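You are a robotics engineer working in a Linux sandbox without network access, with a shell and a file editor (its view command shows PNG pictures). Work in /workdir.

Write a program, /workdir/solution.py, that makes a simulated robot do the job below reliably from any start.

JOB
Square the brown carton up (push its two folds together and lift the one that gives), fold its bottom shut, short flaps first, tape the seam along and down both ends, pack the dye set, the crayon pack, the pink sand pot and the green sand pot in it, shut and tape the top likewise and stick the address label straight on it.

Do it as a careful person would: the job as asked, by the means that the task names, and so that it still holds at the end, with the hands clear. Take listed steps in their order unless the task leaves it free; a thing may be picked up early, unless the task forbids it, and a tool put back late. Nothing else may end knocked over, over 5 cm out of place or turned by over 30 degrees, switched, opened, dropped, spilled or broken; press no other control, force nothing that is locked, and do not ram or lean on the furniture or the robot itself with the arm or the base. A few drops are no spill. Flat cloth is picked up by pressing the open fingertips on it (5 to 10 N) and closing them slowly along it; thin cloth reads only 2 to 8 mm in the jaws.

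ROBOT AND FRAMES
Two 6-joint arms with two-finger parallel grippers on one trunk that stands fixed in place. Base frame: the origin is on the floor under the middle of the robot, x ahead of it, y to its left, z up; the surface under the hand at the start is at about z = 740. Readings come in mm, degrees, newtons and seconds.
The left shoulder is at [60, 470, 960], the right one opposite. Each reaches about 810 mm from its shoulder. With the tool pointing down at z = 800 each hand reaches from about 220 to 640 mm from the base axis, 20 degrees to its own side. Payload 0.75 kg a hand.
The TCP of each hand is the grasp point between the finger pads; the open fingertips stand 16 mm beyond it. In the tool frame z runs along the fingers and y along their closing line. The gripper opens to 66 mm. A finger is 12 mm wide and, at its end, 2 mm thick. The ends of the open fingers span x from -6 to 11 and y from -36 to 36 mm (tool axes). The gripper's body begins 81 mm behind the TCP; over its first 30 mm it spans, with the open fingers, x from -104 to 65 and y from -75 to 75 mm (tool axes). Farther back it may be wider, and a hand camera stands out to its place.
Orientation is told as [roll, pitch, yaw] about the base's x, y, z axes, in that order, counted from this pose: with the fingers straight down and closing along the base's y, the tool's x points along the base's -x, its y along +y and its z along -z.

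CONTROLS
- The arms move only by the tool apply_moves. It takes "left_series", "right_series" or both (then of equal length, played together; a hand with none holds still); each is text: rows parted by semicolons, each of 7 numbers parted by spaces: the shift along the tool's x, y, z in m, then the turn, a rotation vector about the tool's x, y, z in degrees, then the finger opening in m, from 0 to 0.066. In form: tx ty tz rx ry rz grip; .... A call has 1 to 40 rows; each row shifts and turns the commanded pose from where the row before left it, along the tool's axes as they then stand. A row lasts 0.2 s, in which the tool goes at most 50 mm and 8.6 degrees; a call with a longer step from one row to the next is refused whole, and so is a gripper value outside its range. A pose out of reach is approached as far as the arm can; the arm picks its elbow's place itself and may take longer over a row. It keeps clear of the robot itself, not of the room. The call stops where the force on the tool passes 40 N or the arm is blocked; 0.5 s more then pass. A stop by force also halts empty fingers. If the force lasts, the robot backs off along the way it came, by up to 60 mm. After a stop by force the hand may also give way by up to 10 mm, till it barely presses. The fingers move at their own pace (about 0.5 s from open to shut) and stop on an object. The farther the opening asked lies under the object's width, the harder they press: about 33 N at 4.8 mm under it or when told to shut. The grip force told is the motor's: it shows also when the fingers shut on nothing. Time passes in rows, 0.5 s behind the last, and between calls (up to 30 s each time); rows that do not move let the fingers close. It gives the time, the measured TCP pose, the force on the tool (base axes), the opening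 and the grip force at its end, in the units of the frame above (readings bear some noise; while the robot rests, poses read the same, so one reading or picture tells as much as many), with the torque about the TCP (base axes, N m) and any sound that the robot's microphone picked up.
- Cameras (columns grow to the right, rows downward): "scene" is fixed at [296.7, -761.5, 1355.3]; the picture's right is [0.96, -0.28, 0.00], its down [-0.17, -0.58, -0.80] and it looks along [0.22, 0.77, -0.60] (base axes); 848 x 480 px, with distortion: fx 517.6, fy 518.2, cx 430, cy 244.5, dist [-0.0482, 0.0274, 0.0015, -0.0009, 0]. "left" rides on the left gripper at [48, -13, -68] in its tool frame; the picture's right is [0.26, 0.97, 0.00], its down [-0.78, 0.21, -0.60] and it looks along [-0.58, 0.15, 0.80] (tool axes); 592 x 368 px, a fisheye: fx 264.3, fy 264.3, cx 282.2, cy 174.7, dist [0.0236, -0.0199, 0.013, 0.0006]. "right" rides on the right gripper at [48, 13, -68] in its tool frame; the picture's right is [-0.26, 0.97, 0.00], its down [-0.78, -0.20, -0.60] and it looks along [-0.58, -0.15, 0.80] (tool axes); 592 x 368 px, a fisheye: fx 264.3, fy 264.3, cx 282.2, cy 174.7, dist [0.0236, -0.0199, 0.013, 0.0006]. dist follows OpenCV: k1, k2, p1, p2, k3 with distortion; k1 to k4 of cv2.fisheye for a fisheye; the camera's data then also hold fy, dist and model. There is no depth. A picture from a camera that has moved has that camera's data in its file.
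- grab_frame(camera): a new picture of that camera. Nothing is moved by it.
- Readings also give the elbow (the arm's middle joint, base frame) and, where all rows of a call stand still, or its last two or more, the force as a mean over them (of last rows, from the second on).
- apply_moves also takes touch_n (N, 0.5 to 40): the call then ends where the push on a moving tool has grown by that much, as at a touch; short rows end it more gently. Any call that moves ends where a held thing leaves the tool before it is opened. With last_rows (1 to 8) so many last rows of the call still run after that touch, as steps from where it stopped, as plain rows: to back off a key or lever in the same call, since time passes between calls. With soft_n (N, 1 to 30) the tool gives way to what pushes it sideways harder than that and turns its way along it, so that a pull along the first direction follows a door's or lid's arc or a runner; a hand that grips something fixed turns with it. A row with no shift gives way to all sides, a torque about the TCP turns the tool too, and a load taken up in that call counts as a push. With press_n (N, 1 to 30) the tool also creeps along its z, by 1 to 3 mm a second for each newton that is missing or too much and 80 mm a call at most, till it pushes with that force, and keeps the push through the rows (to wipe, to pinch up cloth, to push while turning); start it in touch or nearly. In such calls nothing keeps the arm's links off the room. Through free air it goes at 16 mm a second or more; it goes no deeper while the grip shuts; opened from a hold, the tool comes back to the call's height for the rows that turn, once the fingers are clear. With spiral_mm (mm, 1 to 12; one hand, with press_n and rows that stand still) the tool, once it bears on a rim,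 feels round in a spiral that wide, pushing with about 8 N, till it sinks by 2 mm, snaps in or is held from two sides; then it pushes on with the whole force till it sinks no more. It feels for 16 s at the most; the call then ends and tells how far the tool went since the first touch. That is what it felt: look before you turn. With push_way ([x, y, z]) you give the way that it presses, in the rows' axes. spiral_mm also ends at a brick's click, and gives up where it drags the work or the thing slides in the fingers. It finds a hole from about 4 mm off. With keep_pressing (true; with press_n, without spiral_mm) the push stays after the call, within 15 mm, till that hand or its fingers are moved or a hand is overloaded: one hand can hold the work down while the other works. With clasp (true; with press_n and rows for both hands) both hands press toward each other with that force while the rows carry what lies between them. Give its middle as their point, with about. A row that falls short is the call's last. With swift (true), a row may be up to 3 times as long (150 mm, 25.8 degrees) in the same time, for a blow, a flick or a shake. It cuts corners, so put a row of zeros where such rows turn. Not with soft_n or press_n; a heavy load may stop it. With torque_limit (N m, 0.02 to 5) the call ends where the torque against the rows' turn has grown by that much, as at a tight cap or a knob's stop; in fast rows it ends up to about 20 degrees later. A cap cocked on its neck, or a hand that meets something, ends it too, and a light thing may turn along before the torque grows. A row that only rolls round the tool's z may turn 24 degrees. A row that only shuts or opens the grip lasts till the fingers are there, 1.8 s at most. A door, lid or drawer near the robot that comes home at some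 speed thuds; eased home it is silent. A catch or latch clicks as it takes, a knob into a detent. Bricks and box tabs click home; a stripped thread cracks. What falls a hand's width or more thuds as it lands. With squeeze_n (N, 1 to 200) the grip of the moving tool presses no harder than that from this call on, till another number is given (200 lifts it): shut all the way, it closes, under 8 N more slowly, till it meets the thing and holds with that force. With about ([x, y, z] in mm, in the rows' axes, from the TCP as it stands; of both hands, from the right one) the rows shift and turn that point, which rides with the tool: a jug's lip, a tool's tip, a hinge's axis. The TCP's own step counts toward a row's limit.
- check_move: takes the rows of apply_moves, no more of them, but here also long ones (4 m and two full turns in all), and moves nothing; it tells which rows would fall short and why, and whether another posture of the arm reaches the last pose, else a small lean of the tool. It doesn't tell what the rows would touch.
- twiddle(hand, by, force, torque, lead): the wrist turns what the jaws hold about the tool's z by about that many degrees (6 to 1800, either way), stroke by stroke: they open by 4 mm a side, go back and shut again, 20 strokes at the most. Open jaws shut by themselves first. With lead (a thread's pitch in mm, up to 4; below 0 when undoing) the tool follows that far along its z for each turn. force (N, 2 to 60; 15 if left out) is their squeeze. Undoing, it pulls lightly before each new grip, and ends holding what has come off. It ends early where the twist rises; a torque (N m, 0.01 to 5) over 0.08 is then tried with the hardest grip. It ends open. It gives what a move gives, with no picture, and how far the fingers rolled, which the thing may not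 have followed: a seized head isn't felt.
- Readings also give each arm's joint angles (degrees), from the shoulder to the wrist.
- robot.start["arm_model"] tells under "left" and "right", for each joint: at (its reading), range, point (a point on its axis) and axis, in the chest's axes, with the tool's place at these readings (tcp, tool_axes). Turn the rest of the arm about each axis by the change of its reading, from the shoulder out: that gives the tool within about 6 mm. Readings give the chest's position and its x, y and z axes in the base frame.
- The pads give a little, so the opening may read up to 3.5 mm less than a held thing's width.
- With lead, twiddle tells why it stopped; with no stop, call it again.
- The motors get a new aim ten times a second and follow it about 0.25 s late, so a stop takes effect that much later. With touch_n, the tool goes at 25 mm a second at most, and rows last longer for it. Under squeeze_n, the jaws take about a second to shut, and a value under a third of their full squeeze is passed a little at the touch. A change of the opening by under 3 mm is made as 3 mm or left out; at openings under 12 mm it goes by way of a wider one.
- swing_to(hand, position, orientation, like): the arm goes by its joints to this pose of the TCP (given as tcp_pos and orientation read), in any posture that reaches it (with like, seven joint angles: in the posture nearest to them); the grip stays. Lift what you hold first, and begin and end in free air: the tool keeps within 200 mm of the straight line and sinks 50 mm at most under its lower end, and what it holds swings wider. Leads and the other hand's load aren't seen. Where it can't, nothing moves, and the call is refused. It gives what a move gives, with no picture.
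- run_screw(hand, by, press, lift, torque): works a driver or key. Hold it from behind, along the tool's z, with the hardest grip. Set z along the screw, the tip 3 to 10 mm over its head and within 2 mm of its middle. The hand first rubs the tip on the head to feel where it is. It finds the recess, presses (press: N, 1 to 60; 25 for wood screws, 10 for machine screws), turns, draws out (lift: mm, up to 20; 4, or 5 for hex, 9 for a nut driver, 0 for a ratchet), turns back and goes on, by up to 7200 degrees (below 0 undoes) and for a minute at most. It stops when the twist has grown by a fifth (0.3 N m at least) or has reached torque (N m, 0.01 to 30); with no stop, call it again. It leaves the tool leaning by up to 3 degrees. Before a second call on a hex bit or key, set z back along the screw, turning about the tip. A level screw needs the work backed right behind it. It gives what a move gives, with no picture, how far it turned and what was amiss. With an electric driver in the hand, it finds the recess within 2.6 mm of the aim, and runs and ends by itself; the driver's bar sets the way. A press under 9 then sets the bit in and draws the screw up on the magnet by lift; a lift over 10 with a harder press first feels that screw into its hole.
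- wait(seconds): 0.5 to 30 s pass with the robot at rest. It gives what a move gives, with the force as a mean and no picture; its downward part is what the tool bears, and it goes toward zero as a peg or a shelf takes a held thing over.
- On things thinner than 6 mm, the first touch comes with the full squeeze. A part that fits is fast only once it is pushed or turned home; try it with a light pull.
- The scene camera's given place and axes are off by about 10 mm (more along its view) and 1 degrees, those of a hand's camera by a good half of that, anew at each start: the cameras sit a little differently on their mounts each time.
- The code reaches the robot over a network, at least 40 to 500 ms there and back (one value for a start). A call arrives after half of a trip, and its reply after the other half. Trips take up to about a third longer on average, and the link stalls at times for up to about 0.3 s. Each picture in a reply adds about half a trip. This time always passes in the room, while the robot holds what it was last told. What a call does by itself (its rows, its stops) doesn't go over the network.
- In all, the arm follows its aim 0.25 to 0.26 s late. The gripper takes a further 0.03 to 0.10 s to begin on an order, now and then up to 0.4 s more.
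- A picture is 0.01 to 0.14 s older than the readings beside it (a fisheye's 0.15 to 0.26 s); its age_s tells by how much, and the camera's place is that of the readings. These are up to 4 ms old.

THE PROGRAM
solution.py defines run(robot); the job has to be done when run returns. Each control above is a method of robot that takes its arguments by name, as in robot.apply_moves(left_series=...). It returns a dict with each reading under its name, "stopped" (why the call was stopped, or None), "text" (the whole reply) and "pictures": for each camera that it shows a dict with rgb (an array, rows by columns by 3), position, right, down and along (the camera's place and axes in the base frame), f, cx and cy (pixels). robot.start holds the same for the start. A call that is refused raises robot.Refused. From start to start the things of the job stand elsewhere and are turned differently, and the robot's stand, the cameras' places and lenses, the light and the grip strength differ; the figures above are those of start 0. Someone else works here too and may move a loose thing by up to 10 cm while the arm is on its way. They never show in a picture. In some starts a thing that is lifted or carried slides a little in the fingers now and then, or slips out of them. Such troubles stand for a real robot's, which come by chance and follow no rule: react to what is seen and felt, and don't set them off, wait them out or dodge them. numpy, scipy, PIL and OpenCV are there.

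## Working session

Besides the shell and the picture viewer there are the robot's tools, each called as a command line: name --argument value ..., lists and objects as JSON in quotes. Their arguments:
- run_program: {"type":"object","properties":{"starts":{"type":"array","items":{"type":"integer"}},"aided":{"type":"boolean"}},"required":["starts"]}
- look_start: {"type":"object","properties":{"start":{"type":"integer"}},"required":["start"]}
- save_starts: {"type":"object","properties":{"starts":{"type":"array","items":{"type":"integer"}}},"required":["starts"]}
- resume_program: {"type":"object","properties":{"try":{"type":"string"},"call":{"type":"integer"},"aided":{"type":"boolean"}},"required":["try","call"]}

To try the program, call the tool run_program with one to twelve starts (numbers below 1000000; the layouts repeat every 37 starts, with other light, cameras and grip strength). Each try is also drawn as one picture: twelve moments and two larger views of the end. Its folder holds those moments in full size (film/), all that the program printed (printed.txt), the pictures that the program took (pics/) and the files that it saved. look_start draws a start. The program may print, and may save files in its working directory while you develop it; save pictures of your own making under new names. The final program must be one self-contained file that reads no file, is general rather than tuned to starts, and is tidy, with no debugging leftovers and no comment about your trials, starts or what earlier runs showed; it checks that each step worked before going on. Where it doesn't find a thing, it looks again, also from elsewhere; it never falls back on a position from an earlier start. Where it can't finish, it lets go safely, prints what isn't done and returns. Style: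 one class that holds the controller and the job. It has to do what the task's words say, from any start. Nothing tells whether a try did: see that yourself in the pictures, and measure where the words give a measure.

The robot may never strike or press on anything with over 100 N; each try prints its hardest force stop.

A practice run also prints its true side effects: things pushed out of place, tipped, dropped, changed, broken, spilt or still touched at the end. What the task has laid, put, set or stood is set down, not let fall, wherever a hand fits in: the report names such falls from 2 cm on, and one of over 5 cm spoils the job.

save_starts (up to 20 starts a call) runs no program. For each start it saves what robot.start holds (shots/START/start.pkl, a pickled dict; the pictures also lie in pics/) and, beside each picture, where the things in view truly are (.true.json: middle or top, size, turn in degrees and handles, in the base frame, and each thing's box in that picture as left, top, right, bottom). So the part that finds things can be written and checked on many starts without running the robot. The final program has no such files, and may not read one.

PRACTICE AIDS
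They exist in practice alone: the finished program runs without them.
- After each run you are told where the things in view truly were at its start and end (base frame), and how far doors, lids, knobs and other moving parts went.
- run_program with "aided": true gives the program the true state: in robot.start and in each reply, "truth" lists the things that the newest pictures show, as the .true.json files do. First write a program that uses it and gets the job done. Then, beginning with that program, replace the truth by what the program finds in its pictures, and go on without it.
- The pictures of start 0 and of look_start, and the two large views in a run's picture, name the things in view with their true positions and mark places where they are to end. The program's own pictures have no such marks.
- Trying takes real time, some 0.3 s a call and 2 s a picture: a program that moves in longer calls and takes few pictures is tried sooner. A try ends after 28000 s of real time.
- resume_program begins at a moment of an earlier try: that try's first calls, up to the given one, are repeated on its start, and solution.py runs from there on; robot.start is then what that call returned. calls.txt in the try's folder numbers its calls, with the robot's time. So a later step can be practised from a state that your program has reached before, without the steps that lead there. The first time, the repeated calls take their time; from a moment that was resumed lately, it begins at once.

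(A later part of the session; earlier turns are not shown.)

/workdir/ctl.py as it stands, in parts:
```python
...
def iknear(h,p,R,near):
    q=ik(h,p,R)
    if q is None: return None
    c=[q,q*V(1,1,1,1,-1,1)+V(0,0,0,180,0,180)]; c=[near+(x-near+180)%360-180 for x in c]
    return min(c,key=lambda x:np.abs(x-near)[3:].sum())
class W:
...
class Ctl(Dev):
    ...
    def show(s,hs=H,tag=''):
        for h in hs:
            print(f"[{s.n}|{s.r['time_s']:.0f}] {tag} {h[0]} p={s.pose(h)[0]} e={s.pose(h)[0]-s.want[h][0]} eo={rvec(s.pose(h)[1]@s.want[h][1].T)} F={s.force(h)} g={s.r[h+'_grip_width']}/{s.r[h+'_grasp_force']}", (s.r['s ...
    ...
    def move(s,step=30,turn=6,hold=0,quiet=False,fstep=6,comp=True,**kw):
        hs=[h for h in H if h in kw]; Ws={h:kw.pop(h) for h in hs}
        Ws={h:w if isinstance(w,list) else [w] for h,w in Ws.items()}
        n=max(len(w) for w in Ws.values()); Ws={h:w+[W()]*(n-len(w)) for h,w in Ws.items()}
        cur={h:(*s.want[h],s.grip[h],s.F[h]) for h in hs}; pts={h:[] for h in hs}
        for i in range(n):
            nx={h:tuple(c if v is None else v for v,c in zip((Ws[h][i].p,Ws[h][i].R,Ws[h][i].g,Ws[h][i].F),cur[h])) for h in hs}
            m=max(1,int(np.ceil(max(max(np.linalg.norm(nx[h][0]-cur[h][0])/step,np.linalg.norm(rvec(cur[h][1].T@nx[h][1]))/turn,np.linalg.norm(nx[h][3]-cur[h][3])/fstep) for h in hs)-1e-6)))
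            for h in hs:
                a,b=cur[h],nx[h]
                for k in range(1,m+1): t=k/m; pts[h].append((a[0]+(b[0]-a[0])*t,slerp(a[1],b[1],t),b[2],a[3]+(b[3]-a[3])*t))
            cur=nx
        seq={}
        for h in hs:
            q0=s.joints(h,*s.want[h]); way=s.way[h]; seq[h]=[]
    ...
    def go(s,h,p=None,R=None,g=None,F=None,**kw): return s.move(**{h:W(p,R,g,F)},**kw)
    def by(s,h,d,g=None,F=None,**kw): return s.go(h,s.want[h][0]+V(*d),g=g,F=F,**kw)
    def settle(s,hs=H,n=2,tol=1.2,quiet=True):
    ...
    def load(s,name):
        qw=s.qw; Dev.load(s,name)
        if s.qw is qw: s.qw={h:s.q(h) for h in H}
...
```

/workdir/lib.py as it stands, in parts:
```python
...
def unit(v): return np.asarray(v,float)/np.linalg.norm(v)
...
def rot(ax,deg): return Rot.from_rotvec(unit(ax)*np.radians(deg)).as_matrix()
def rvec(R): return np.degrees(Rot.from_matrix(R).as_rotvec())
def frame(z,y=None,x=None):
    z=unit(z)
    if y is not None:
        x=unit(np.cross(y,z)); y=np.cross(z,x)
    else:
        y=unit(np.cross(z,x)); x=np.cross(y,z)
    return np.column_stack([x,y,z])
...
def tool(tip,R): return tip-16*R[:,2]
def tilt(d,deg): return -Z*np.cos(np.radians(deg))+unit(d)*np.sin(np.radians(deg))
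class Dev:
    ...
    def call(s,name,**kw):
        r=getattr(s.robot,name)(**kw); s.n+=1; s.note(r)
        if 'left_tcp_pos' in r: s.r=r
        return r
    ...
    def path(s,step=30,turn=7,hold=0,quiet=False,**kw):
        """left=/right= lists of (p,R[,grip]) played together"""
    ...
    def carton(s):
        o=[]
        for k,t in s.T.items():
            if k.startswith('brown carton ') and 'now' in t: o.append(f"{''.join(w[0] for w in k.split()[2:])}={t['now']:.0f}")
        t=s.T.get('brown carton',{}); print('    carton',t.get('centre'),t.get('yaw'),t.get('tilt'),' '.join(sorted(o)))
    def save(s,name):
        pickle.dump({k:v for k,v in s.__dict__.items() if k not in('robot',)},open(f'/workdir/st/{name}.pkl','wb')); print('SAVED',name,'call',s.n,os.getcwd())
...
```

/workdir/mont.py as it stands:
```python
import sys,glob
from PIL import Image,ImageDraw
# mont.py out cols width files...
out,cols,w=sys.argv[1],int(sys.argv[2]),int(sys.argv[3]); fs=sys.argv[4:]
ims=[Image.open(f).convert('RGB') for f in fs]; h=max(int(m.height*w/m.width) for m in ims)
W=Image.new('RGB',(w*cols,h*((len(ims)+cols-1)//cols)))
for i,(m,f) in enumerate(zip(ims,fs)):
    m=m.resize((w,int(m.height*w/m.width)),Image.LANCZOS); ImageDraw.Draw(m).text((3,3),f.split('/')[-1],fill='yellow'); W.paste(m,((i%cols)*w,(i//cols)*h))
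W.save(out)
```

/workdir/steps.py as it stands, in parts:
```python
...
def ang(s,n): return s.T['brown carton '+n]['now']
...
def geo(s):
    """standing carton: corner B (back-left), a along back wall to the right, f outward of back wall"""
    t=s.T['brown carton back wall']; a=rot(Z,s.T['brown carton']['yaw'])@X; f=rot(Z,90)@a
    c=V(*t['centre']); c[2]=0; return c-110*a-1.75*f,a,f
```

View /workdir/shots/9/pics/000_scene.png

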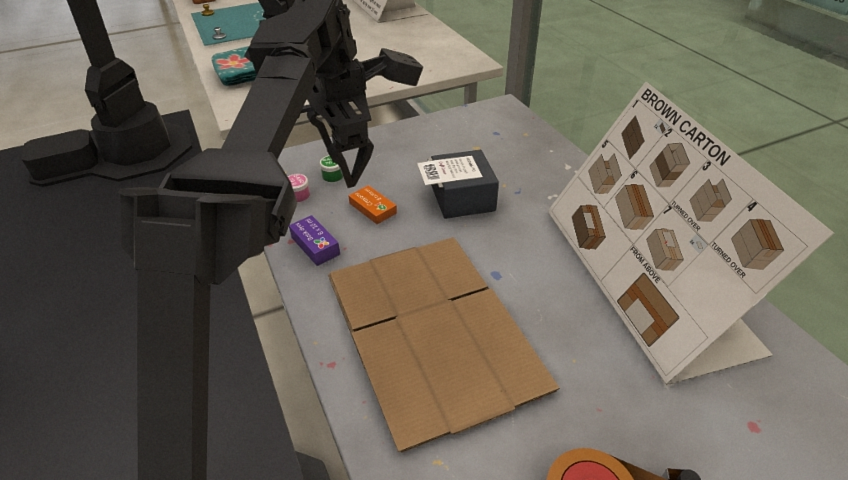

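```bash
cd /workdir; cat > solution.py <<'E'
import sys; sys.path.insert(0,'/workdir')
from steps import *
def run(robot):
    s=Ctl(robot); s.load('held'); B,a,f=geo(s); print(B,a,f)
    def wp(th,r,out,z):
        t=np.radians(th); d=-np.cos(t)*a-np.sin(t)*f; n=-np.sin(t)*a+np.cos(t)*f
        R=frame(tilt(rot(Z,max(0,th-90)*.8)@a,50),x=Z)
        return W(tool(B+r*d+out*n+z*Z,R),R,0)
    s.move(left=[wp(45,110,60,1010),wp(45,110,30,885)],quiet=True)
    th=45
    for top,hold in((120,10),(140,2),(140,10),(160,10)):
        s.move(left=[wp(t,110,8,885) for t in np.arange(th,top+1,5)],step=15,quiet=True); s.carton()
        s.call('wait',seconds=hold)
        th=int(ang(s,'left wall')*.45)
        s.move(left=[wp(t,110,12,885) for t in np.arange(top,th-1,-10)],step=25,quiet=True); s.carton()
        s.call('wait',seconds=2); s.carton()
    s.save('over'); s.pic('left')
E
python3 dry.py held
```

```text
Traceback (most recent call last):
  File "/workdir/dry.py", line 35, in <module>
    runpy.run_path('/workdir/solution.py')['run'](m)
    ~~~~~~~~~~~~~~~~~~~~~~~~~~~~~~~~~~~~~~~~~~~~~^^^
  File "/workdir/solution.py", line 12, in run
    s.move(left=[wp(t,110,8,885) for t in np.arange(th,top+1,5)],step=15,quiet=True); s.carton()
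    ~~~~~~^^^^^^^^^^^^^^^^^^^^^^^^^^^^^^^^^^^^^^^^^^^^^^^^^^^^^^^^^^^^^^^^^^^^^^^^^^
  File "/workdir/ctl.py", line 43, in move
    q=s.joints(h,p,R,q0); way=np.clip(way+(q-q0)/.12,-1,1) if comp else way; q0=q
  File "/workdir/ctl.py", line 21, in joints
    if q is None or (q<LIM[:,0]).any() or (q>LIM[:,1]).any(): raise RuntimeError(f'unreachable {h} {p} {rpy(R)} {q}')
                                                              ^^^^^^^^^^^^^^^^^^^^^^^^^^^^^^^^^^^^^^^^^^^^^^^^^^^^^^^
RuntimeError: unreachable left [372.1 -99.8 895.3] [  0.  50. 120.] [ 61.7  37.5  79.9  -5.9  12.7 186.8]
```

```bash
cd /workdir; sed -i 's/,50),x=Z)/,50),x=-Z)/' solution.py; python3 dry.py held
```

```text
dry ok, time 141.5
```

resume_program --try "025_start9" --call 23 --aided true

```text
start 9: the program ran to its end; ended at 141 s after 18 calls; force stops 0; side effects: party carton back bottom is still touched; picture: runs/027_start9/film.png
truly, at the start (base frame, mm): brown carton middle [437.0, -64.0, 742.0], turned -93.0 degrees; dye set middle [321.0, 134.0, 756.0], turned 102.0 degrees; brown carton inside top [395.0, -62.0, 818.0], turned -93.0 degrees; crayon pack middle [460.0, 193.0, 751.0], turned 107.0 degrees; sand pot middle [335.0, 304.0, 759.0], turned -78.0 degrees; sand pot middle [422.0, 339.0, 759.0], turned -13.0 degrees; address label middle [611.0, 151.0, 815.0], turned -103.0 degrees; brown carton left bottom flap middle [356.0, -25.0, 748.0], turned to 0.0 degrees (shut 90.0, open 0.0); brown carton front bottom flap middle [351.0, -60.0, 742.0], turned to 0.0 degrees (shut 90.0, open 0.0); brown carton left wall middle [439.0, -29.0, 748.0], turned to 2.0 degrees (shut 90.0, open 0.0); brown carton back bottom flap middle [343.0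, -209.0, 751.0], turned to 0.0 degrees (shut 90.0, open 0.0); brown carton left top flap middle [521.0, -33.0, 748.0], turned to 0.0 degrees (shut 90.0, open 0.0); brown carton back wall middle [429.0, -214.0, 751.0], turned to 178.0 degrees (shut 90.0, open 0.0); brown carton front top flap middle [523.0, -69.0, 742.0], turned to 0.0 degrees (shut 90.0, open 0.0); brown carton right bottom flap middle [345.0, -245.0, 744.0], turned to -0.0 degrees (shut 90.0, open 0.0); brown carton right wall middle [427.0, -249.0, 744.0], turned to 2.0 degrees (shut 90.0, open 0.0)
truly, at the end (base frame, mm): brown carton middle [312.0, -155.0, 867.0], turned -95.0 degrees; brown carton inside top [389.0, -162.0, 908.0], turned -95.0 degrees; sand pot middle [335.0, 304.0, 759.0], turned -78.0 degrees; address label middle [611.0, 151.0, 815.0], turned -103.0 degrees; brown carton back bottom flap middle [464.0, -165.0, 951.0], turned to 2.7 degrees (shut 90.0, open 0.0); brown carton left wall middle [399.0, -50.0, 865.0], turned to 91.2 degrees (shut 90.0, open 0.0); brown carton left bottom flap middle [400.0, -48.0, 947.0], turned to -0.5 degrees (shut 90.0, open 0.0); brown carton back wall middle [465.0, -166.0, 865.0], turned to 88.8 degrees (shut 90.0, open 0.0); brown carton left top flap middle [397.0, -50.0, 782.0], turned to -1.2 degrees (shut 90.0, open 0.0); brown carton front bottom flap middle [313.0, -155.0, 954.0], turned to 0.1 degrees (shut 90.0, open 0.0); brown carton right bottom flap middle [379.0, -271.0, 950.0], turned to -0.0 degrees (shut 90.0, open 0.0); brown carton back top flap middle [462.0, -167.0, 779.0], turned to 2.4 degrees (shut 90.0, open 0.0); brown carton right wall middle [378.0, -272.0, 868.0], turned to 91.2 degrees (shut 90.0, open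 0.0); brown carton front top flap middle [310.0, -156.0, 781.0], turned to 0.0 degrees (shut 90.0, open 0.0); brown carton right top flap middle [377.0, -273.0, 785.0], turned to 0.8 degrees (shut 90.0, open 0.0); label feeder middle [637.0, 145.0, 777.0], turned -103.0 degrees
truly, parts that move: brown carton left bottom flap turns from 90 (shut) to 0 (open) degrees: 0 at the start, -0.5 to 0 on the way, -0.5 at the end; brown carton front bottom flap turns from 90 (shut) to 0 (open) degrees: 0 at the start, 0 to 0.2 on the way, 0.1 at the end; brown carton left wall turns from 90 (shut) to 0 (open) degrees: 2 at the start, 2 to 135 on the way, 91.2 at the end; brown carton back bottom flap turns from 90 (shut) to 0 (open) degrees: 0 at the start, 0 to 3.2 on the way, 2.7 at the end; brown carton left top flap turns from 90 (shut) to 0 (open) degrees: 0 at the start, -1.3 to 0 on the way, -1.2 at the end; brown carton back wall turns from 90 (shut) to 0 (open) degrees: 178 at the start, 45 to 178 on the way, 88.8 at the end; brown carton front top flap turns from 90 (shut) to 0 (open) degrees: 0 at the start, 0 to 1.1 on the way, 0 at the end; brown carton right bottom flap turns from 90 (shut) to 0 (open) degrees: -0 at the start, -0 to -0 on the way, -0 at the end
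```

```bash
cd /workdir; bash lg
```

```text
[468.8 -47.4   0. ] [-0.1 -1.   0. ] [ 1.  -0.1  0. ]
    carton [317.0, -214.0, 864.0] -96.0 90 bbf=2 btf=0 bw=62 fbf=0 ftf=1 lbf=0 ltf=-1 lw=118 rbf=-0 rtf=-0 rw=45
    carton [309.0, -125.0, 864.0] -96.0 90 bbf=2 btf=0 bw=96 fbf=0 ftf=1 lbf=0 ltf=-1 lw=84 rbf=-0 rtf=-0 rw=45
    carton [309.0, -125.0, 864.0] -96.0 90 bbf=2 btf=0 bw=96 fbf=0 ftf=1 lbf=0 ltf=-1 lw=84 rbf=-0 rtf=-0 rw=45
    carton [340.0, -253.0, 864.0] -96.0 90 bbf=2 btf=0 bw=45 fbf=0 ftf=1 lbf=0 ltf=-1 lw=135 rbf=-0 rtf=-0 rw=135
    carton [342.0, -254.0, 864.0] -95.0 90 bbf=2 btf=1 bw=45 fbf=0 ftf=1 lbf=0 ltf=-1 lw=135 rbf=-0 rtf=-0 rw=135
    carton [342.0, -254.0, 864.0] -95.0 90 bbf=2 btf=1 bw=45 fbf=0 ftf=1 lbf=0 ltf=-1 lw=135 rbf=-0 rtf=-0 rw=135
    carton [343.0, -255.0, 864.0] -95.0 90 bbf=2 btf=1 bw=45 fbf=0 ftf=1 lbf=0 ltf=-1 lw=135 rbf=-0 rtf=-0 rw=135
    carton [344.0, -255.0, 864.0] -95.0 90 bbf=2 btf=1 bw=45 fbf=0 ftf=1 lbf=0 ltf=-1 lw=135 rbf=-0 rtf=-0 rw=135
    carton [344.0, -255.0, 864.0] -95.0 90 bbf=2 btf=1 bw=45 fbf=0 ftf=1 lbf=0 ltf=-1 lw=135 rbf=-0 rtf=-0 rw=135
    carton [389.0, -287.0, 864.0] -82.0 90 bbf=3 btf=-0 bw=45 fbf=0 ftf=0 lbf=-0 ltf=-1 lw=135 rbf=-0 rtf=-0 rw=135
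    carton [312.0, -156.0, 868.0] -95.0 91 bbf=3 btf=2 bw=89 fbf=0 ftf=-0 lbf=-0 ltf=-1 lw=91 rbf=-0 rtf=-0 rw=91
    carton [312.0, -156.0, 867.0] -95.0 91 bbf=3 btf=2 bw=89 fbf=0 ftf=-0 lbf=-0 ltf=-1 lw=91 rbf=-0 rtf=-0 rw=91
SAVED over call 40 /workdir/runs/027_start9
```

```bash
cd /workdir; tail -3 runs/027_start9/calls.txt | cut -c1-200
cat >> steps.py <<'E'
def box(s):
    """standing carton: centre M, a, f from the truth"""
    t=s.T['brown carton']; a=rot(Z,t['yaw'])@X; f=rot(Z,90)@a
    M=(V(*t['centre'])+V(*s.T['brown carton back wall']['centre']))/2; M[2]=0; return M,a,f
def best(s,h,p,z,x):
    """of the two tool frames with this z and +-x, the one with the smaller wrist roll"""
    c=[frame(z,x=k*x) for k in(1,-1)]
    return min(c,key=lambda R:abs(ik(h,p,R)[5]) if ik(h,p,R) is not None else 999)
def shortflaps(s,zh,top=120,hold=10):
    M,a,f=box(s); out={'left':-a,'right':a}; R={h:best(s,h,M+110*out[h]+zh*Z,tilt(-out[h],40),Z) for h in H}
    def wp(h,ph,r,off):
        p=np.radians(ph); d=np.cos(p)*Z-np.sin(p)*out[h]; n=np.sin(p)*Z+np.cos(p)*out[h]
        return W(tool(M+110*out[h]+zh*Z+r*d+off*n,R[h]),R[h],50)
    s.move(**{h:[wp(h,0,130,50),wp(h,0,58,30)] for h in H},quiet=True)
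    s.move(**{h:[wp(h,0,58,8),wp(h,15,56,8),wp(h,30,52,8)] for h in H},step=8); s.carton()
    s.move(**{h:[wp(h,50,48,8),wp(h,70,44,8),wp(h,90,40,8)] for h in H},step=8); s.carton()
    s.move(**{h:[wp(h,105,38,8),wp(h,top,38,8)] for h in H},step=8); s.carton()
    s.call('wait',seconds=hold); s.carton()
    s.move(**{h:[wp(h,90,40,8),wp(h,45,50,8),wp(h,10,110,30)] for h in H},step=20,quiet=True); s.carton()
E
cat > solution.py <<'E'
import sys; sys.path.insert(0,'/workdir')
from steps import *
def run(robot):
    s=Ctl(robot); s.load('over'); M,a,f=box(s); print(M,a,f)
    p,R=s.want['left']; s.move(left=[W(p+30*Z-30*a),W(V(330,130,1050))],quiet=True)
    p,R=s.want['right']; Q=rot(Z,-45-s.T['brown carton']['yaw']); M2=V(400,-150,0)
    s.move(right=[W(p+8*Z),W(M2+Q@(p-M)+8*Z,Q@R),W(M2+Q@(p-M))],turn=4,step=15); s.carton()
    s.go('right',g=40,hold=2); s.by('right',50*Z); s.carton(); s.pic('scene'); s.save('square')
    shortflaps(s,908); s.call('wait',seconds=2); s.carton(); s.pic('left'); s.pic('scene'); s.save('shorts')
E
python3 dry.py over
```

```text
39 137.4 s apply_moves
40 140.1 s wait
41 140.4 s grab_frameTraceback (most recent call last):
  File "/workdir/dry.py", line 35, in <module>
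    runpy.run_path('/workdir/solution.py')['run'](m)
    ~~~~~~~~~~~~~~~~~~~~~~~~~~~~~~~~~~~~~~~~~~~~~^^^
  File "/workdir/solution.py", line 9, in run
    shortflaps(s,908); s.call('wait',seconds=2); s.carton(); s.pic('left'); s.pic('scene'); s.save('shorts')
    ~~~~~~~~~~^^^^^^^
  File "/workdir/steps.py", line 50, in shortflaps
    s.move(**{h:[wp(h,0,130,50),wp(h,0,58,30)] for h in H},quiet=True)
    ~~~~~~^^^^^^^^^^^^^^^^^^^^^^^^^^^^^^^^^^^^^^^^^^^^^^^^^^^^^^^^^^^^
  File "/workdir/ctl.py", line 43, in move
    q=s.joints(h,p,R,q0); way=np.clip(way+(q-q0)/.12,-1,1) if comp else way; q0=q
  File "/workdir/ctl.py", line 21, in joints
    if q is None or (q<LIM[:,0]).any() or (q>LIM[:,1]).any(): raise RuntimeError(f'unreachable {h} {p} {rpy(R)} {q}')
                                                              ^^^^^^^^^^^^^^^^^^^^^^^^^^^^^^^^^^^^^^^^^^^^^^^^^^^^^^^
RuntimeError: unreachable right [ 382.8 -219.9 1039.9] [ -13.3   24.  -152.4] [  32.2   -6.1  105.1   13.6   56.8 -183.2]
```

```bash
cd /workdir; python3 - <<'E'
s=open('ctl.py').read()
old=s[s.index("        for i in range(n):\n            nx="):s.index("        seq={}")]
new='''        qs={h:s.qw[h] for h in hs}
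        for i in range(n):
            nx={h:tuple(c if v is None else v for v,c in zip((Ws[h][i].p,Ws[h][i].R,Ws[h][i].g,Ws[h][i].F),cur[h])) for h in hs}
            tw={}; sw={}
            for h in hs:
                a,b=cur[h],nx[h]; D=a[1].T@b[1]; c=np.cross(Z,D[:,2]); an=np.degrees(np.arctan2(np.linalg.norm(c),D[2,2]))
                sw[h]=unit(c)*an if an>1e-6 else np.zeros(3); t0=rvec(Rot.from_rotvec(np.radians(sw[h])).as_matrix().T@D)[2]
                for t in (t0,t0-360*np.sign(t0)):
                    q=qs[h]
                    for u in np.linspace(0,1,2+int((an+abs(t))/15))[1:]:
                        q1=iknear(h,a[0]+(b[0]-a[0])*u,a[1]@Rot.from_rotvec(np.radians(sw[h]*u)).as_matrix()@rot(Z,t*u),q); q=q if q1 is None else q1
                    if abs(q[5])<175: break
                tw[h]=t; qs[h]=q
            m=max(1,int(np.ceil(max(max(np.linalg.norm(nx[h][0]-cur[h][0])/step,np.hypot(np.linalg.norm(sw[h]),tw[h])/turn,np.linalg.norm(nx[h][3]-cur[h][3])/fstep) for h in hs)-1e-6)))
            for h in hs:
                a,b=cur[h],nx[h]
                for k in range(1,m+1): t=k/m; pts[h].append((a[0]+(b[0]-a[0])*t,a[1]@Rot.from_rotvec(np.radians(sw[h]*t)).as_matrix()@rot(Z,tw[h]*t),b[2],a[3]+(b[3]-a[3])*t))
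            cur=nx
'''
open('ctl.py','w').write(s.replace(old,new))
E
python3 dry.py over
```

```text
dry ok, time 179.9
```

resume_program --try "027_start9" --call 40 --aided true

```text
start 9: the program ran to its end; ended at 181 s after 14 calls; force stops 0; side effects: none; picture: runs/028_start9/film.png
truly, at the start (base frame, mm): brown carton middle [437.0, -64.0, 742.0], turned -93.0 degrees; dye set middle [321.0, 134.0, 756.0], turned 102.0 degrees; brown carton inside top [395.0, -62.0, 818.0], turned -93.0 degrees; crayon pack middle [460.0, 193.0, 751.0], turned 107.0 degrees; sand pot middle [335.0, 304.0, 759.0], turned -78.0 degrees; sand pot middle [422.0, 339.0, 759.0], turned -13.0 degrees; address label middle [611.0, 151.0, 815.0], turned -103.0 degrees; brown carton left bottom flap middle [356.0, -25.0, 748.0], turned to 0.0 degrees (shut 90.0, open 0.0); brown carton front bottom flap middle [351.0, -60.0, 742.0], turned to 0.0 degrees (shut 90.0, open 0.0); brown carton left wall middle [439.0, -29.0, 748.0], turned to 2.0 degrees (shut 90.0, open 0.0); brown carton back bottom flap middle [343.0, -209.0, 751.0], turned to 0.0 degrees (shut 90.0, open 0.0); brown carton left top flap middle [521.0, -33.0, 748.0], turned to 0.0 degrees (shut 90.0, open 0.0); brown carton back wall middle [429.0, -214.0, 751.0], turned to 178.0 degrees (shut 90.0, open 0.0); brown carton front top flap middle [523.0, -69.0, 742.0], turned to 0.0 degrees (shut 90.0, open 0.0); brown carton right bottom flap middle [345.0, -245.0, 744.0], turned to -0.0 degrees (shut 90.0, open 0.0); brown carton right wall middle [427.0, -249.0, 744.0], turned to 2.0 degrees (shut 90.0, open 0.0)
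truly, at the end (base frame, mm): brown carton middle [364.0, -188.0, 864.0], turned -2.0 degrees; dye set middle [321.0, 134.0, 756.0], turned 102.0 degrees; brown carton inside top [367.0, -111.0, 906.0], turned -2.0 degrees; crayon pack middle [461.0, 194.0, 751.0], turned 107.0 degrees; sand pot middle [335.0, 304.0, 759.0], turned -78.0 degrees; sand pot middle [422.0, 339.0, 759.0], turned -13.0 degrees; address label middle [611.0, 151.0, 815.0], turned -103.0 degrees; brown carton left bottom flap middle [283.0, -112.0, 946.0], turned to 0.6 degrees (shut 90.0, open 0.0); brown carton right bottom flap middle [506.0, -122.0, 946.0], turned to 0.8 degrees (shut 90.0, open 0.0); brown carton front bottom flap middle [364.0, -188.0, 950.0], turned to -1.1 degrees (shut 90.0, open 0.0); brown carton back bottom flap middle [425.0, -46.0, 950.0], turned to -0.5 degrees (shut 90.0, open 0.0); brown carton left wall middle [283.0, -112.0, 864.0], turned to 68.4 degrees (shut 90.0, open 0.0); brown carton right wall middle [506.0, -122.0, 864.0], turned to 68.4 degrees (shut 90.0, open 0.0); brown carton back wall middle [425.0, -46.0, 864.0], turned to 111.6 degrees (shut 90.0, open 0.0); brown carton left top flap middle [282.0, -112.0, 782.0], turned to -1.2 degrees (shut 90.0, open 0.0); brown carton right top flap middle [506.0, -122.0, 782.0], turned to 0.8 degrees (shut 90.0, open 0.0)
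truly, parts that move: brown carton left bottom flap turns from 90 (shut) to 0 (open) degrees: 0 at the start, -0.5 to 1.8 on the way, 0.6 at the end; brown carton front bottom flap turns from 90 (shut) to 0 (open) degrees: 0 at the start, -1.2 to 0.2 on the way, -1.1 at the end; brown carton left wall turns from 90 (shut) to 0 (open) degrees: 2 at the start, 2 to 135 on the way, 68.4 at the end; brown carton back bottom flap turns from 90 (shut) to 0 (open) degrees: 0 at the start, -0.5 to 3.2 on the way, -0.5 at the end; brown carton left top flap turns from 90 (shut) to 0 (open) degrees: 0 at the start, -1.3 to 0 on the way, -1.2 at the end; brown carton back wall turns from 90 (shut) to 0 (open) degrees: 178 at the start, 45 to 178 on the way, 111.6 at the end; brown carton front top flap turns from 90 (shut) to 0 (open) degrees: 0 at the start, -1.5 to 1.4 on the way, -0.9 at the end; brown carton right bottom flap turns from 90 (shut) to 0 (open) degrees: -0 at the start, -0 to 3.5 on the way, 0.8 at the end
```

```bash
cd /workdir; bash lg
```

```text
[ 388.5 -161.     0. ] [-0.1 -1.   0. ] [ 1.  -0.1  0. ]
[42|146]  r p=[405.9 -62.2 979.9] e=[ 9.9 -2.4  4.9] eo=[ 0.  -0.6 -1.2] F=[ 7.7  6.  10.4] g=2.7/23.1  
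    carton [312.0, -170.0, 865.0] -47.0 90 bbf=2 btf=-1 bw=108 fbf=0 ftf=-0 lbf=-0 ltf=-1 lw=72 rbf=-0 rtf=-0 rw=72
[43|148]  r p=[399.4 -58.4 977.2] e=[3.4 1.4 2.2] eo=[-0.3 -0.3  0.1] F=[2.2 1.6 1.9] g=39.7/0.1  
[44|149]  r p=[ 401.1  -55.7 1019.1] e=[ 5.1  4.1 -5.9] eo=[-0.9  0.7 -0. ] F=[-6.3 -6.9 -3. ] g=39.7/0.0  
    carton [312.0, -171.0, 864.0] -46.0 90 bbf=2 btf=-1 bw=108 fbf=0 ftf=-0 lbf=-0 ltf=-1 lw=72 rbf=-0 rtf=-0 rw=72
SAVED square call 45 /workdir/runs/028_start9
[47|160]  l p=[306.9 -64.  968.8] e=[-3.8  0.2 -0.5] eo=[ 0.5 -0.3 -0.5] F=[-3.2  6.2  0.6] g=50.5/0.0  
[47|160]  r p=[ 457.2 -213.3  962. ] e=[ 5.9 -3.5 -7.3] eo=[-1.1  1.3 -0.7] F=[11.4  3.2  0.2] g=49.7/0.1  
    carton [330.0, -193.0, 864.0] -8.0 90 bbf=-0 btf=-1 bw=125 fbf=-1 ftf=1 lbf=2 ltf=-1 lw=55 rbf=4 rtf=1 rw=55
[48|162]  l p=[320.2 -79.7 928.5] e=[-5.  -0.5  0.2] eo=[ 0.5 -0.3 -0.6] F=[-0.5  0.4  3.4] g=50.5/0.1  
[48|162]  r p=[ 446.6 -197.5  935.2] e=[ 9.8 -2.7  6.9] eo=[ 1.  -0.4 -0.8] F=[ 3.5 -2.  11.8] g=49.4/0.1  
    carton [347.0, -183.0, 864.0] 7.0 90 bbf=-0 btf=-1 bw=138 fbf=-1 ftf=-2 lbf=2 ltf=-1 lw=42 rbf=3 rtf=1 rw=42
[49|164]  l p=[321.8 -80.8 921.6] e=[-1.3 -3.8 13.4] eo=[-0.5 -1.9 -1.5] F=[-0.1 -1.5 14.1] g=50.8/1.1  
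[49|164]  r p=[ 451.2 -199.4  921.6] e=[12.3 -2.4 13.4] eo=[ 2.  -1.3 -0.5] F=[ 4.7 -2.  19.1] g=49.4/0.1  
    carton [347.0, -184.0, 864.0] 8.0 90 bbf=-0 btf=-1 bw=139 fbf=-1 ftf=-1 lbf=2 ltf=-1 lw=41 rbf=1 rtf=1 rw=41
    carton [346.0, -184.0, 864.0] 8.0 90 bbf=-0 btf=-1 bw=139 fbf=-1 ftf=-1 lbf=2 ltf=-1 lw=41 rbf=1 rtf=1 rw=41
    carton [364.0, -188.0, 864.0] -2.0 90 bbf=-0 btf=-1 bw=112 fbf=-1 ftf=-1 lbf=1 ltf=-1 lw=68 rbf=1 rtf=1 rw=68
    carton [364.0, -188.0, 864.0] -2.0 90 bbf=-0 btf=-1 bw=112 fbf=-1 ftf=-1 lbf=1 ltf=-1 lw=68 rbf=1 rtf=1 rw=68
SAVED shorts call 54 /workdir/runs/028_start9
```

```bash
cd /workdir
cat >> steps.py <<'E'
def flapW(s,h,hinge,out,ph,r,off,R,g=None,F=None):
    p=np.radians(ph); d=np.cos(p)*Z-np.sin(p)*out; n=np.sin(p)*Z+np.cos(p)*out
    return W(tool(hinge+r*d+off*n,R),R,g,F)
def back(s):
    c=V(*s.T['brown carton back wall']['centre']); c[2]=0; a=rot(Z,s.T['brown carton']['yaw'])@X; f=rot(Z,90)@a
    return c-76.75*f,a,f
E
cat > solution.py <<'E'
import sys; sys.path.insert(0,'/workdir')
from steps import *
def run(robot):
    s=Ctl(robot); s.load('held'); M,a,f=back(s); print(M,a,f)
    s.go('right',g=25,hold=2); s.by('right',75*a); s.go('right',g=0,hold=2); s.carton()
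    p,R=s.want['right']; Q=rot(Z,-45-s.T['brown carton']['yaw']); M2=V(400,-150,0)
    s.move(right=[W(p+3*Z),W(M2+Q@(p-M)+3*Z,Q@R),W(M2+Q@(p-M)-2*Z)],turn=4,step=15); s.carton()
    M,a,f=back(s); print(M,a,f); s.save('diag')
    hl=M-110*a+908*Z; R=best(s,'left',hl,tilt(a,50),Z)
    w=lambda ph,r,off,lat: flapW(s,'left',hl+lat*f,-a,ph,r,off,R,56)
    s.move(left=[w(0,130,110,28),w(0,60,100,28)],quiet=True)
    s.move(left=[w(0,60,20,28)],step=12); s.settle('left'); s.carton()
    for ph,r,lat in((0,60,28),(10,60,28),(20,58,28),(35,55,25),(50,50,15),(70,45,5),(90,40,0),(105,38,0)):
        s.move(left=w(ph,r,7,lat),step=8); s.carton()
    s.pic('left'); s.pic('scene'); s.save('lshort')
E
python3 dry.py held
```

```text
dry ok, time 83.70000000000003
```

resume_program --try "025_start9" --call 23 --aided true

```text
start 9: the program ran to its end; ended at 86 s after 18 calls; force stops 0; side effects: party carton left bottom is still touched; party carton back bottom is still touched; picture: runs/029_start9/film.png
truly, at the start (base frame, mm): brown carton middle [437.0, -64.0, 742.0], turned -93.0 degrees; dye set middle [321.0, 134.0, 756.0], turned 102.0 degrees; brown carton inside top [395.0, -62.0, 818.0], turned -93.0 degrees; crayon pack middle [460.0, 193.0, 751.0], turned 107.0 degrees; sand pot middle [335.0, 304.0, 759.0], turned -78.0 degrees; sand pot middle [422.0, 339.0, 759.0], turned -13.0 degrees; address label middle [611.0, 151.0, 815.0], turned -103.0 degrees; brown carton left bottom flap middle [356.0, -25.0, 748.0], turned to 0.0 degrees (shut 90.0, open 0.0); brown carton front bottom flap middle [351.0, -60.0, 742.0], turned to 0.0 degrees (shut 90.0, open 0.0); brown carton left wall middle [439.0, -29.0, 748.0], turned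 to 2.0 degrees (shut 90.0, open 0.0); brown carton back bottom flap middle [343.0, -209.0, 751.0], turned to 0.0 degrees (shut 90.0, open 0.0); brown carton left top flap middle [521.0, -33.0, 748.0], turned to 0.0 degrees (shut 90.0, open 0.0); brown carton back wall middle [429.0, -214.0, 751.0], turned to 178.0 degrees (shut 90.0, open 0.0); brown carton front top flap middle [523.0, -69.0, 742.0], turned to 0.0 degrees (shut 90.0, open 0.0); brown carton right bottom flap middle [345.0, -245.0, 744.0], turned to -0.0 degrees (shut 90.0, open 0.0); brown carton right wall middle [427.0, -249.0, 744.0], turned to 2.0 degrees (shut 90.0, open 0.0)
truly, at the end (base frame, mm): brown carton middle [346.0, -215.0, 864.0], turned -43.0 degrees; dye set middle [321.0, 134.0, 756.0], turned 102.0 degrees; brown carton inside top [399.0, -159.0, 906.0], turned -43.0 degrees; crayon pack middle [461.0, 194.0, 751.0], turned 107.0 degrees; sand pot middle [422.0, 339.0, 759.0], turned -13.0 degrees; address label middle [611.0, 151.0, 815.0], turned -103.0 degrees; brown carton back bottom flap middle [459.0, -109.0, 950.0], turned to -1.0 degrees (shut 90.0, open 0.0); brown carton left bottom flap middle [346.0, -112.0, 920.0], turned to 72.4 degrees (shut 90.0, open 0.0); brown carton left wall middle [321.0, -86.0, 864.0], turned to 86.2 degrees (shut 90.0, open 0.0); brown carton back wall middle [458.0, -110.0, 864.0], turned to 93.8 degrees (shut 90.0, open 0.0); brown carton front bottom flap middle [344.0, -217.0, 950.0], turned to -4.4 degrees (shut 90.0, open 0.0); brown carton right bottom flap middle [484.0, -239.0, 946.0], turned to -0.0 degrees (shut 90.0, open 0.0); brown carton right wall middle [484.0, -239.0, 864.0], turned to 86.2 degrees (shut 90.0,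 open 0.0); brown carton left top flap middle [320.0, -85.0, 782.0], turned to -1.2 degrees (shut 90.0, open 0.0); brown carton back top flap middle [458.0, -110.0, 778.0], turned to -0.3 degrees (shut 90.0, open 0.0); brown carton front top flap middle [347.0, -215.0, 778.0], turned to 1.3 degrees (shut 90.0, open 0.0)
truly, parts that move: brown carton left bottom flap turns from 90 (shut) to 0 (open) degrees: 0 at the start, 0 to 72.4 on the way, 72.4 at the end; brown carton front bottom flap turns from 90 (shut) to 0 (open) degrees: 0 at the start, -4.4 to 0.2 on the way, -4.4 at the end; brown carton left wall turns from 90 (shut) to 0 (open) degrees: 2 at the start, 2 to 86.2 on the way, 86.2 at the end; brown carton back bottom flap turns from 90 (shut) to 0 (open) degrees: 0 at the start, -1 to 1.6 on the way, -1 at the end; brown carton left top flap turns from 90 (shut) to 0 (open) degrees: 0 at the start, -1.3 to 0 on the way, -1.2 at the end; brown carton back wall turns from 90 (shut) to 0 (open) degrees: 178 at the start, 93.8 to 178 on the way, 93.8 at the end; brown carton front top flap turns from 90 (shut) to 0 (open) degrees: 0 at the start, 0 to 1.3 on the way, 1.3 at the end; brown carton right bottom flap turns from 90 (shut) to 0 (open) degrees: -0 at the start, -0 to -0 on the way, -0 at the end
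```

```bash
cd /workdir; bash lg
```

```text
[ 382.7 -149.     0. ] [-0.1 -1.   0. ] [ 1.  -0.1  0. ]
[24|60]  r p=[ 462.5 -101.3  978.7] e=[ 7.5 -1.3  3.7] eo=[-0.3 -0.1 -0.7] F=[-1.6 -1.2  1.3] g=24.6/0.1  
[25|62]  r p=[ 452.6 -174.   967.4] e=[ 5.4  0.6 -7.6] eo=[-0.9  1.  -0.3] F=[7.9 6.3 1.2] g=24.6/0.1  
[26|64]  r p=[ 452.  -174.4  966.4] e=[ 4.8  0.2 -8.6] eo=[-1.   1.1 -0.3] F=[7.2 6.  0.4] g=2.4/22.8  
    carton [355.0, -42.0, 864.0] -95.0 90 bbf=1 btf=0 bw=135 fbf=0 ftf=1 lbf=0 ltf=-1 lw=45 rbf=-0 rtf=1 rw=45
[27|67]  r p=[ 465.7 -117.1  966.1] e=[ 4.6 -0.  -6.9] eo=[-0.9  0.8 -0.3] F=[5.7 4.8 3. ] g=2.4/23.3  
    carton [303.0, -107.0, 864.0] -45.0 90 bbf=-0 btf=0 bw=135 fbf=0 ftf=1 lbf=0 ltf=-1 lw=45 rbf=-0 rtf=1 rw=45
[ 401.7 -158.3    0. ] [ 0.7 -0.7  0. ] [0.7 0.7 0. ]
SAVED diag call 27 /workdir/runs/029_start9
[29|73]  l p=[321.6 -35.1 977. ] e=[ 0.7  2.8 -1.3] eo=[ 0.4 -0.3 -0.2] F=[-2.4  6.8  0. ] g=55.9/0.1  
    carton [326.0, -187.0, 864.0] -44.0 90 bbf=-0 btf=0 bw=104 fbf=0 ftf=1 lbf=5 ltf=-1 lw=76 rbf=-0 rtf=1 rw=76
[32|76]  l p=[328.8 -47.  977.6] e=[-1.3  0.1 -0.7] eo=[ 0.2 -0.2 -0.4] F=[-3.4  7.6 -0.4] g=55.9/0.2  
    carton [336.0, -201.0, 864.0] -44.0 90 bbf=-0 btf=0 bw=98 fbf=0 ftf=1 lbf=5 ltf=-1 lw=82 rbf=-0 rtf=1 rw=82
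[33|77]  l p=[334.8 -56.6 979.2] e=[-2.8 -2.1  0.6] eo=[ 0.  -0.2 -0.4] F=[-3.4  7.6 -0.7] g=55.9/0.0  
    carton [342.0, -209.0, 864.0] -43.0 90 bbf=-0 btf=0 bw=94 fbf=0 ftf=1 lbf=9 ltf=-1 lw=86 rbf=-0 rtf=1 rw=86
[34|78]  l p=[341.6 -63.7 975.8] e=[-2.9 -2.3  0.6] eo=[-0.1 -0.1 -0.5] F=[-5.   9.1  0.3] g=55.9/0.0  
    carton [346.0, -214.0, 864.0] -43.0 90 bbf=-0 btf=0 bw=94 fbf=0 ftf=1 lbf=13 ltf=-1 lw=86 rbf=-0 rtf=1 rw=86
[35|80]  l p=[346.9 -75.  969.2] e=[-4.3 -2.6  1.8] eo=[-0.1 -0.1 -0.6] F=[-4.6  9.1  1.4] g=55.9/0.1  
    carton [346.0, -214.0, 864.0] -43.0 90 bbf=-0 btf=0 bw=94 fbf=0 ftf=1 lbf=24 ltf=-1 lw=86 rbf=-0 rtf=1 rw=86
[36|81]  l p=[355.  -84.3 962.2] e=[5.2 0.8 6.4] eo=[-0.4 -0.3  0.4] F=[-3.3  9.7  2.9] g=55.6/0.1  
    carton [347.0, -215.0, 864.0] -43.0 90 bbf=-0 btf=0 bw=94 fbf=0 ftf=1 lbf=38 ltf=-1 lw=86 rbf=-0 rtf=1 rw=86
[37|82]  l p=[360.3 -92.3 951.3] e=[13.3  4.2 11. ] eo=[-0.8 -0.3  1.1] F=[-2.   8.3  7. ] g=55.4/0.0  
    carton [347.0, -215.0, 864.0] -43.0 90 bbf=-1 btf=-0 bw=94 fbf=-2 ftf=1 lbf=54 ltf=-1 lw=86 rbf=-0 rtf=1 rw=86
[38|84]  l p=[362.6 -95.2 942. ] e=[19.   4.9 16.7] eo=[-2.  -0.6  1.9] F=[ 1.7  1.2 10.5] g=55.6/0.0  
    carton [346.0, -215.0, 864.0] -43.0 90 bbf=-1 btf=-0 bw=94 fbf=-3 ftf=1 lbf=66 ltf=-1 lw=86 rbf=-0 rtf=1 rw=86
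[39|85]  l p=[363.5 -95.8 938.4] e=[21.   3.3 23.2] eo=[-2.2 -1.2  1.8] F=[ 3.5 -1.1 13.7] g=55.6/0.1  
    carton [346.0, -215.0, 864.0] -43.0 90 bbf=-1 btf=-0 bw=94 fbf=-4 ftf=1 lbf=70 ltf=-1 lw=86 rbf=-0 rtf=1 rw=86
SAVED lshort call 41 /workdir/runs/029_start9
```

```bash
cd /workdir; python3 mont.py v/a.png 2 800 runs/029_start9/pics/*left.png runs/029_start9/pics/*scene.png $(ls runs/029_start9/film/* | tail -2); ls runs/029_start9/film
```

```text
00_58s.png
01_64s.png
02_64s.png
03_71s.png
04_71s.png
05_76s.png
06_76s.png
07_82s.png
08_82s.png
09_86s.png
10_86s.png
11_86s.png
```

View /workdir/v/a.png

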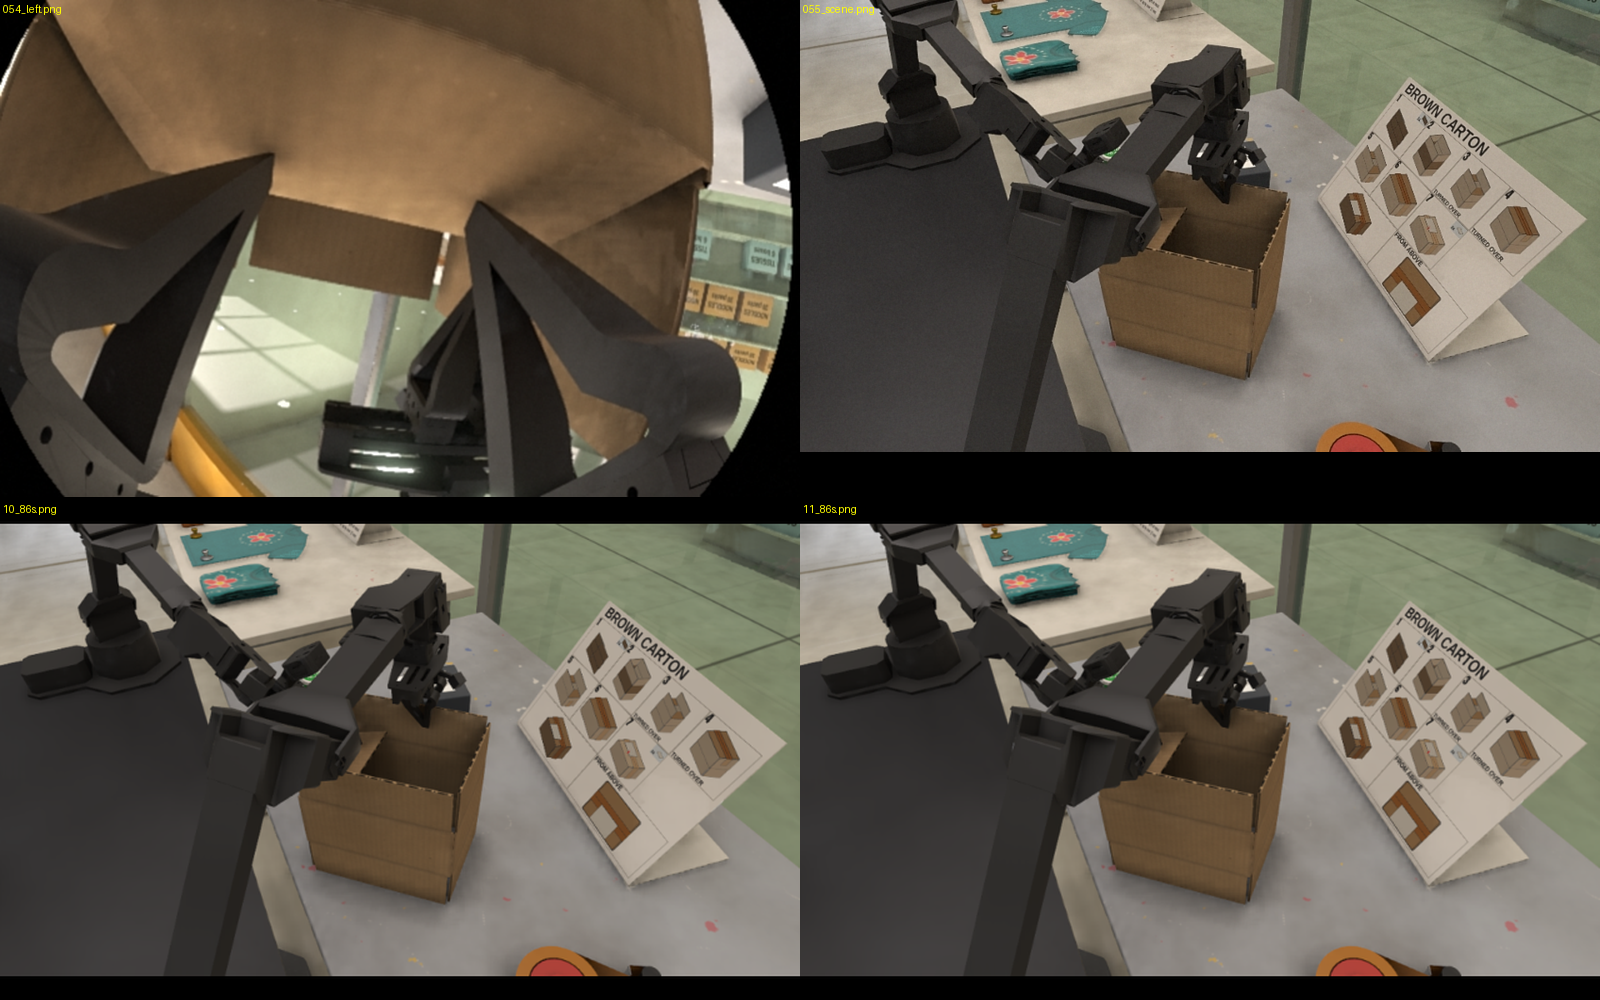

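```bash
cd /workdir; cat > solution.py <<'E'
import sys; sys.path.insert(0,'/workdir')
from steps import *
def run(robot):
    s=Ctl(robot); s.load('lshort'); M,a,f=back(s); print(M,a,f)
    hl=M-110*a+908*Z; R=s.want['left'][1]
    w=lambda ph,r,off,lat: flapW(s,'left',hl+lat*f,-a,ph,r,off,R,56)
    s.move(left=[w(70,50,7,15),w(20,60,15,15),w(0,70,15,15)],step=10); s.carton()
    s.call('wait',seconds=2); s.carton(); s.show(['left'])
    for ph in (40,55,70,85,100,115):
        s.move(left=w(ph,55,7,10),step=8,hold=3); s.carton()
    s.call('wait',seconds=10); s.carton(); s.show(['left'])
    for ph in (95,80,65,50,35,10):
        s.move(left=w(ph,55,7,10),step=8,hold=3); s.carton()
    s.by('left',60*Z-40*a); s.carton(); s.call('wait',seconds=5); s.carton(); s.save('lset')
E
python3 dry.py lshort
```

```text
dry ok, time 129.89999999999998
```

resume_program --try "029_start9" --call 41 --aided true

```text
start 9: the program ran to its end; ended at 133 s after 17 calls; force stops 0; side effects: party carton back bottom is still touched; picture: runs/030_start9/film.png
truly, at the start (base frame, mm): brown carton middle [437.0, -64.0, 742.0], turned -93.0 degrees; dye set middle [321.0, 134.0, 756.0], turned 102.0 degrees; brown carton inside top [395.0, -62.0, 818.0], turned -93.0 degrees; crayon pack middle [460.0, 193.0, 751.0], turned 107.0 degrees; sand pot middle [335.0, 304.0, 759.0], turned -78.0 degrees; sand pot middle [422.0, 339.0, 759.0], turned -13.0 degrees; address label middle [611.0, 151.0, 815.0], turned -103.0 degrees; brown carton left bottom flap middle [356.0, -25.0, 748.0], turned to 0.0 degrees (shut 90.0, open 0.0); brown carton front bottom flap middle [351.0, -60.0, 742.0], turned to 0.0 degrees (shut 90.0, open 0.0); brown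 carton left wall middle [439.0, -29.0, 748.0], turned to 2.0 degrees (shut 90.0, open 0.0); brown carton back bottom flap middle [343.0, -209.0, 751.0], turned to 0.0 degrees (shut 90.0, open 0.0); brown carton left top flap middle [521.0, -33.0, 748.0], turned to 0.0 degrees (shut 90.0, open 0.0); brown carton back wall middle [429.0, -214.0, 751.0], turned to 178.0 degrees (shut 90.0, open 0.0); brown carton front top flap middle [523.0, -69.0, 742.0], turned to 0.0 degrees (shut 90.0, open 0.0); brown carton right bottom flap middle [345.0, -245.0, 744.0], turned to -0.0 degrees (shut 90.0, open 0.0); brown carton right wall middle [427.0, -249.0, 744.0], turned to 2.0 degrees (shut 90.0, open 0.0)
truly, at the end (base frame, mm): brown carton middle [343.0, -211.0, 864.0], turned -44.0 degrees; dye set middle [321.0, 134.0, 756.0], turned 102.0 degrees; brown carton inside top [397.0, -156.0, 906.0], turned -44.0 degrees; crayon pack middle [461.0, 194.0, 751.0], turned 107.0 degrees; sand pot middle [335.0, 304.0, 759.0], turned -78.0 degrees; sand pot middle [422.0, 339.0, 759.0], turned -13.0 degrees; address label middle [611.0, 151.0, 815.0], turned -103.0 degrees; brown carton back bottom flap middle [455.0, -105.0, 950.0], turned to -0.6 degrees (shut 90.0, open 0.0); brown carton back wall middle [455.0, -106.0, 864.0], turned to 92.9 degrees (shut 90.0, open 0.0); brown carton right bottom flap middle [480.0, -236.0, 946.0], turned to -0.0 degrees (shut 90.0, open 0.0); brown carton left bottom flap middle [344.0, -108.0, 917.0], turned to 76.3 degrees (shut 90.0, open 0.0); brown carton front bottom flap middle [343.0, -212.0, 950.0], turned to -1.5 degrees (shut 90.0, open 0.0); brown carton right wall middle [480.0, -236.0, 864.0], turned to 87.1 degrees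 (shut 90.0, open 0.0); brown carton left wall middle [319.0, -81.0, 864.0], turned to 87.1 degrees (shut 90.0, open 0.0); brown carton back top flap middle [455.0, -106.0, 778.0], turned to 0.3 degrees (shut 90.0, open 0.0); brown carton right top flap middle [479.0, -236.0, 782.0], turned to 0.8 degrees (shut 90.0, open 0.0)
truly, parts that move: brown carton left bottom flap turns from 90 (shut) to 0 (open) degrees: 0 at the start, 0 to 106.6 on the way, 76.3 at the end; brown carton front bottom flap turns from 90 (shut) to 0 (open) degrees: 0 at the start, -4.4 to 0.2 on the way, -1.5 at the end; brown carton left wall turns from 90 (shut) to 0 (open) degrees: 2 at the start, 2 to 87.4 on the way, 87.1 at the end; brown carton back bottom flap turns from 90 (shut) to 0 (open) degrees: 0 at the start, -0.9 to 1.6 on the way, -0.6 at the end; brown carton left top flap turns from 90 (shut) to 0 (open) degrees: 0 at the start, -1.3 to 0 on the way, -1.2 at the end; brown carton back wall turns from 90 (shut) to 0 (open) degrees: 178 at the start, 92.6 to 178 on the way, 92.9 at the end; brown carton front top flap turns from 90 (shut) to 0 (open) degrees: 0 at the start, 0 to 1.3 on the way, 0.9 at the end; brown carton right bottom flap turns from 90 (shut) to 0 (open) degrees: -0 at the start, -0 to -0 on the way, -0 at the end
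```

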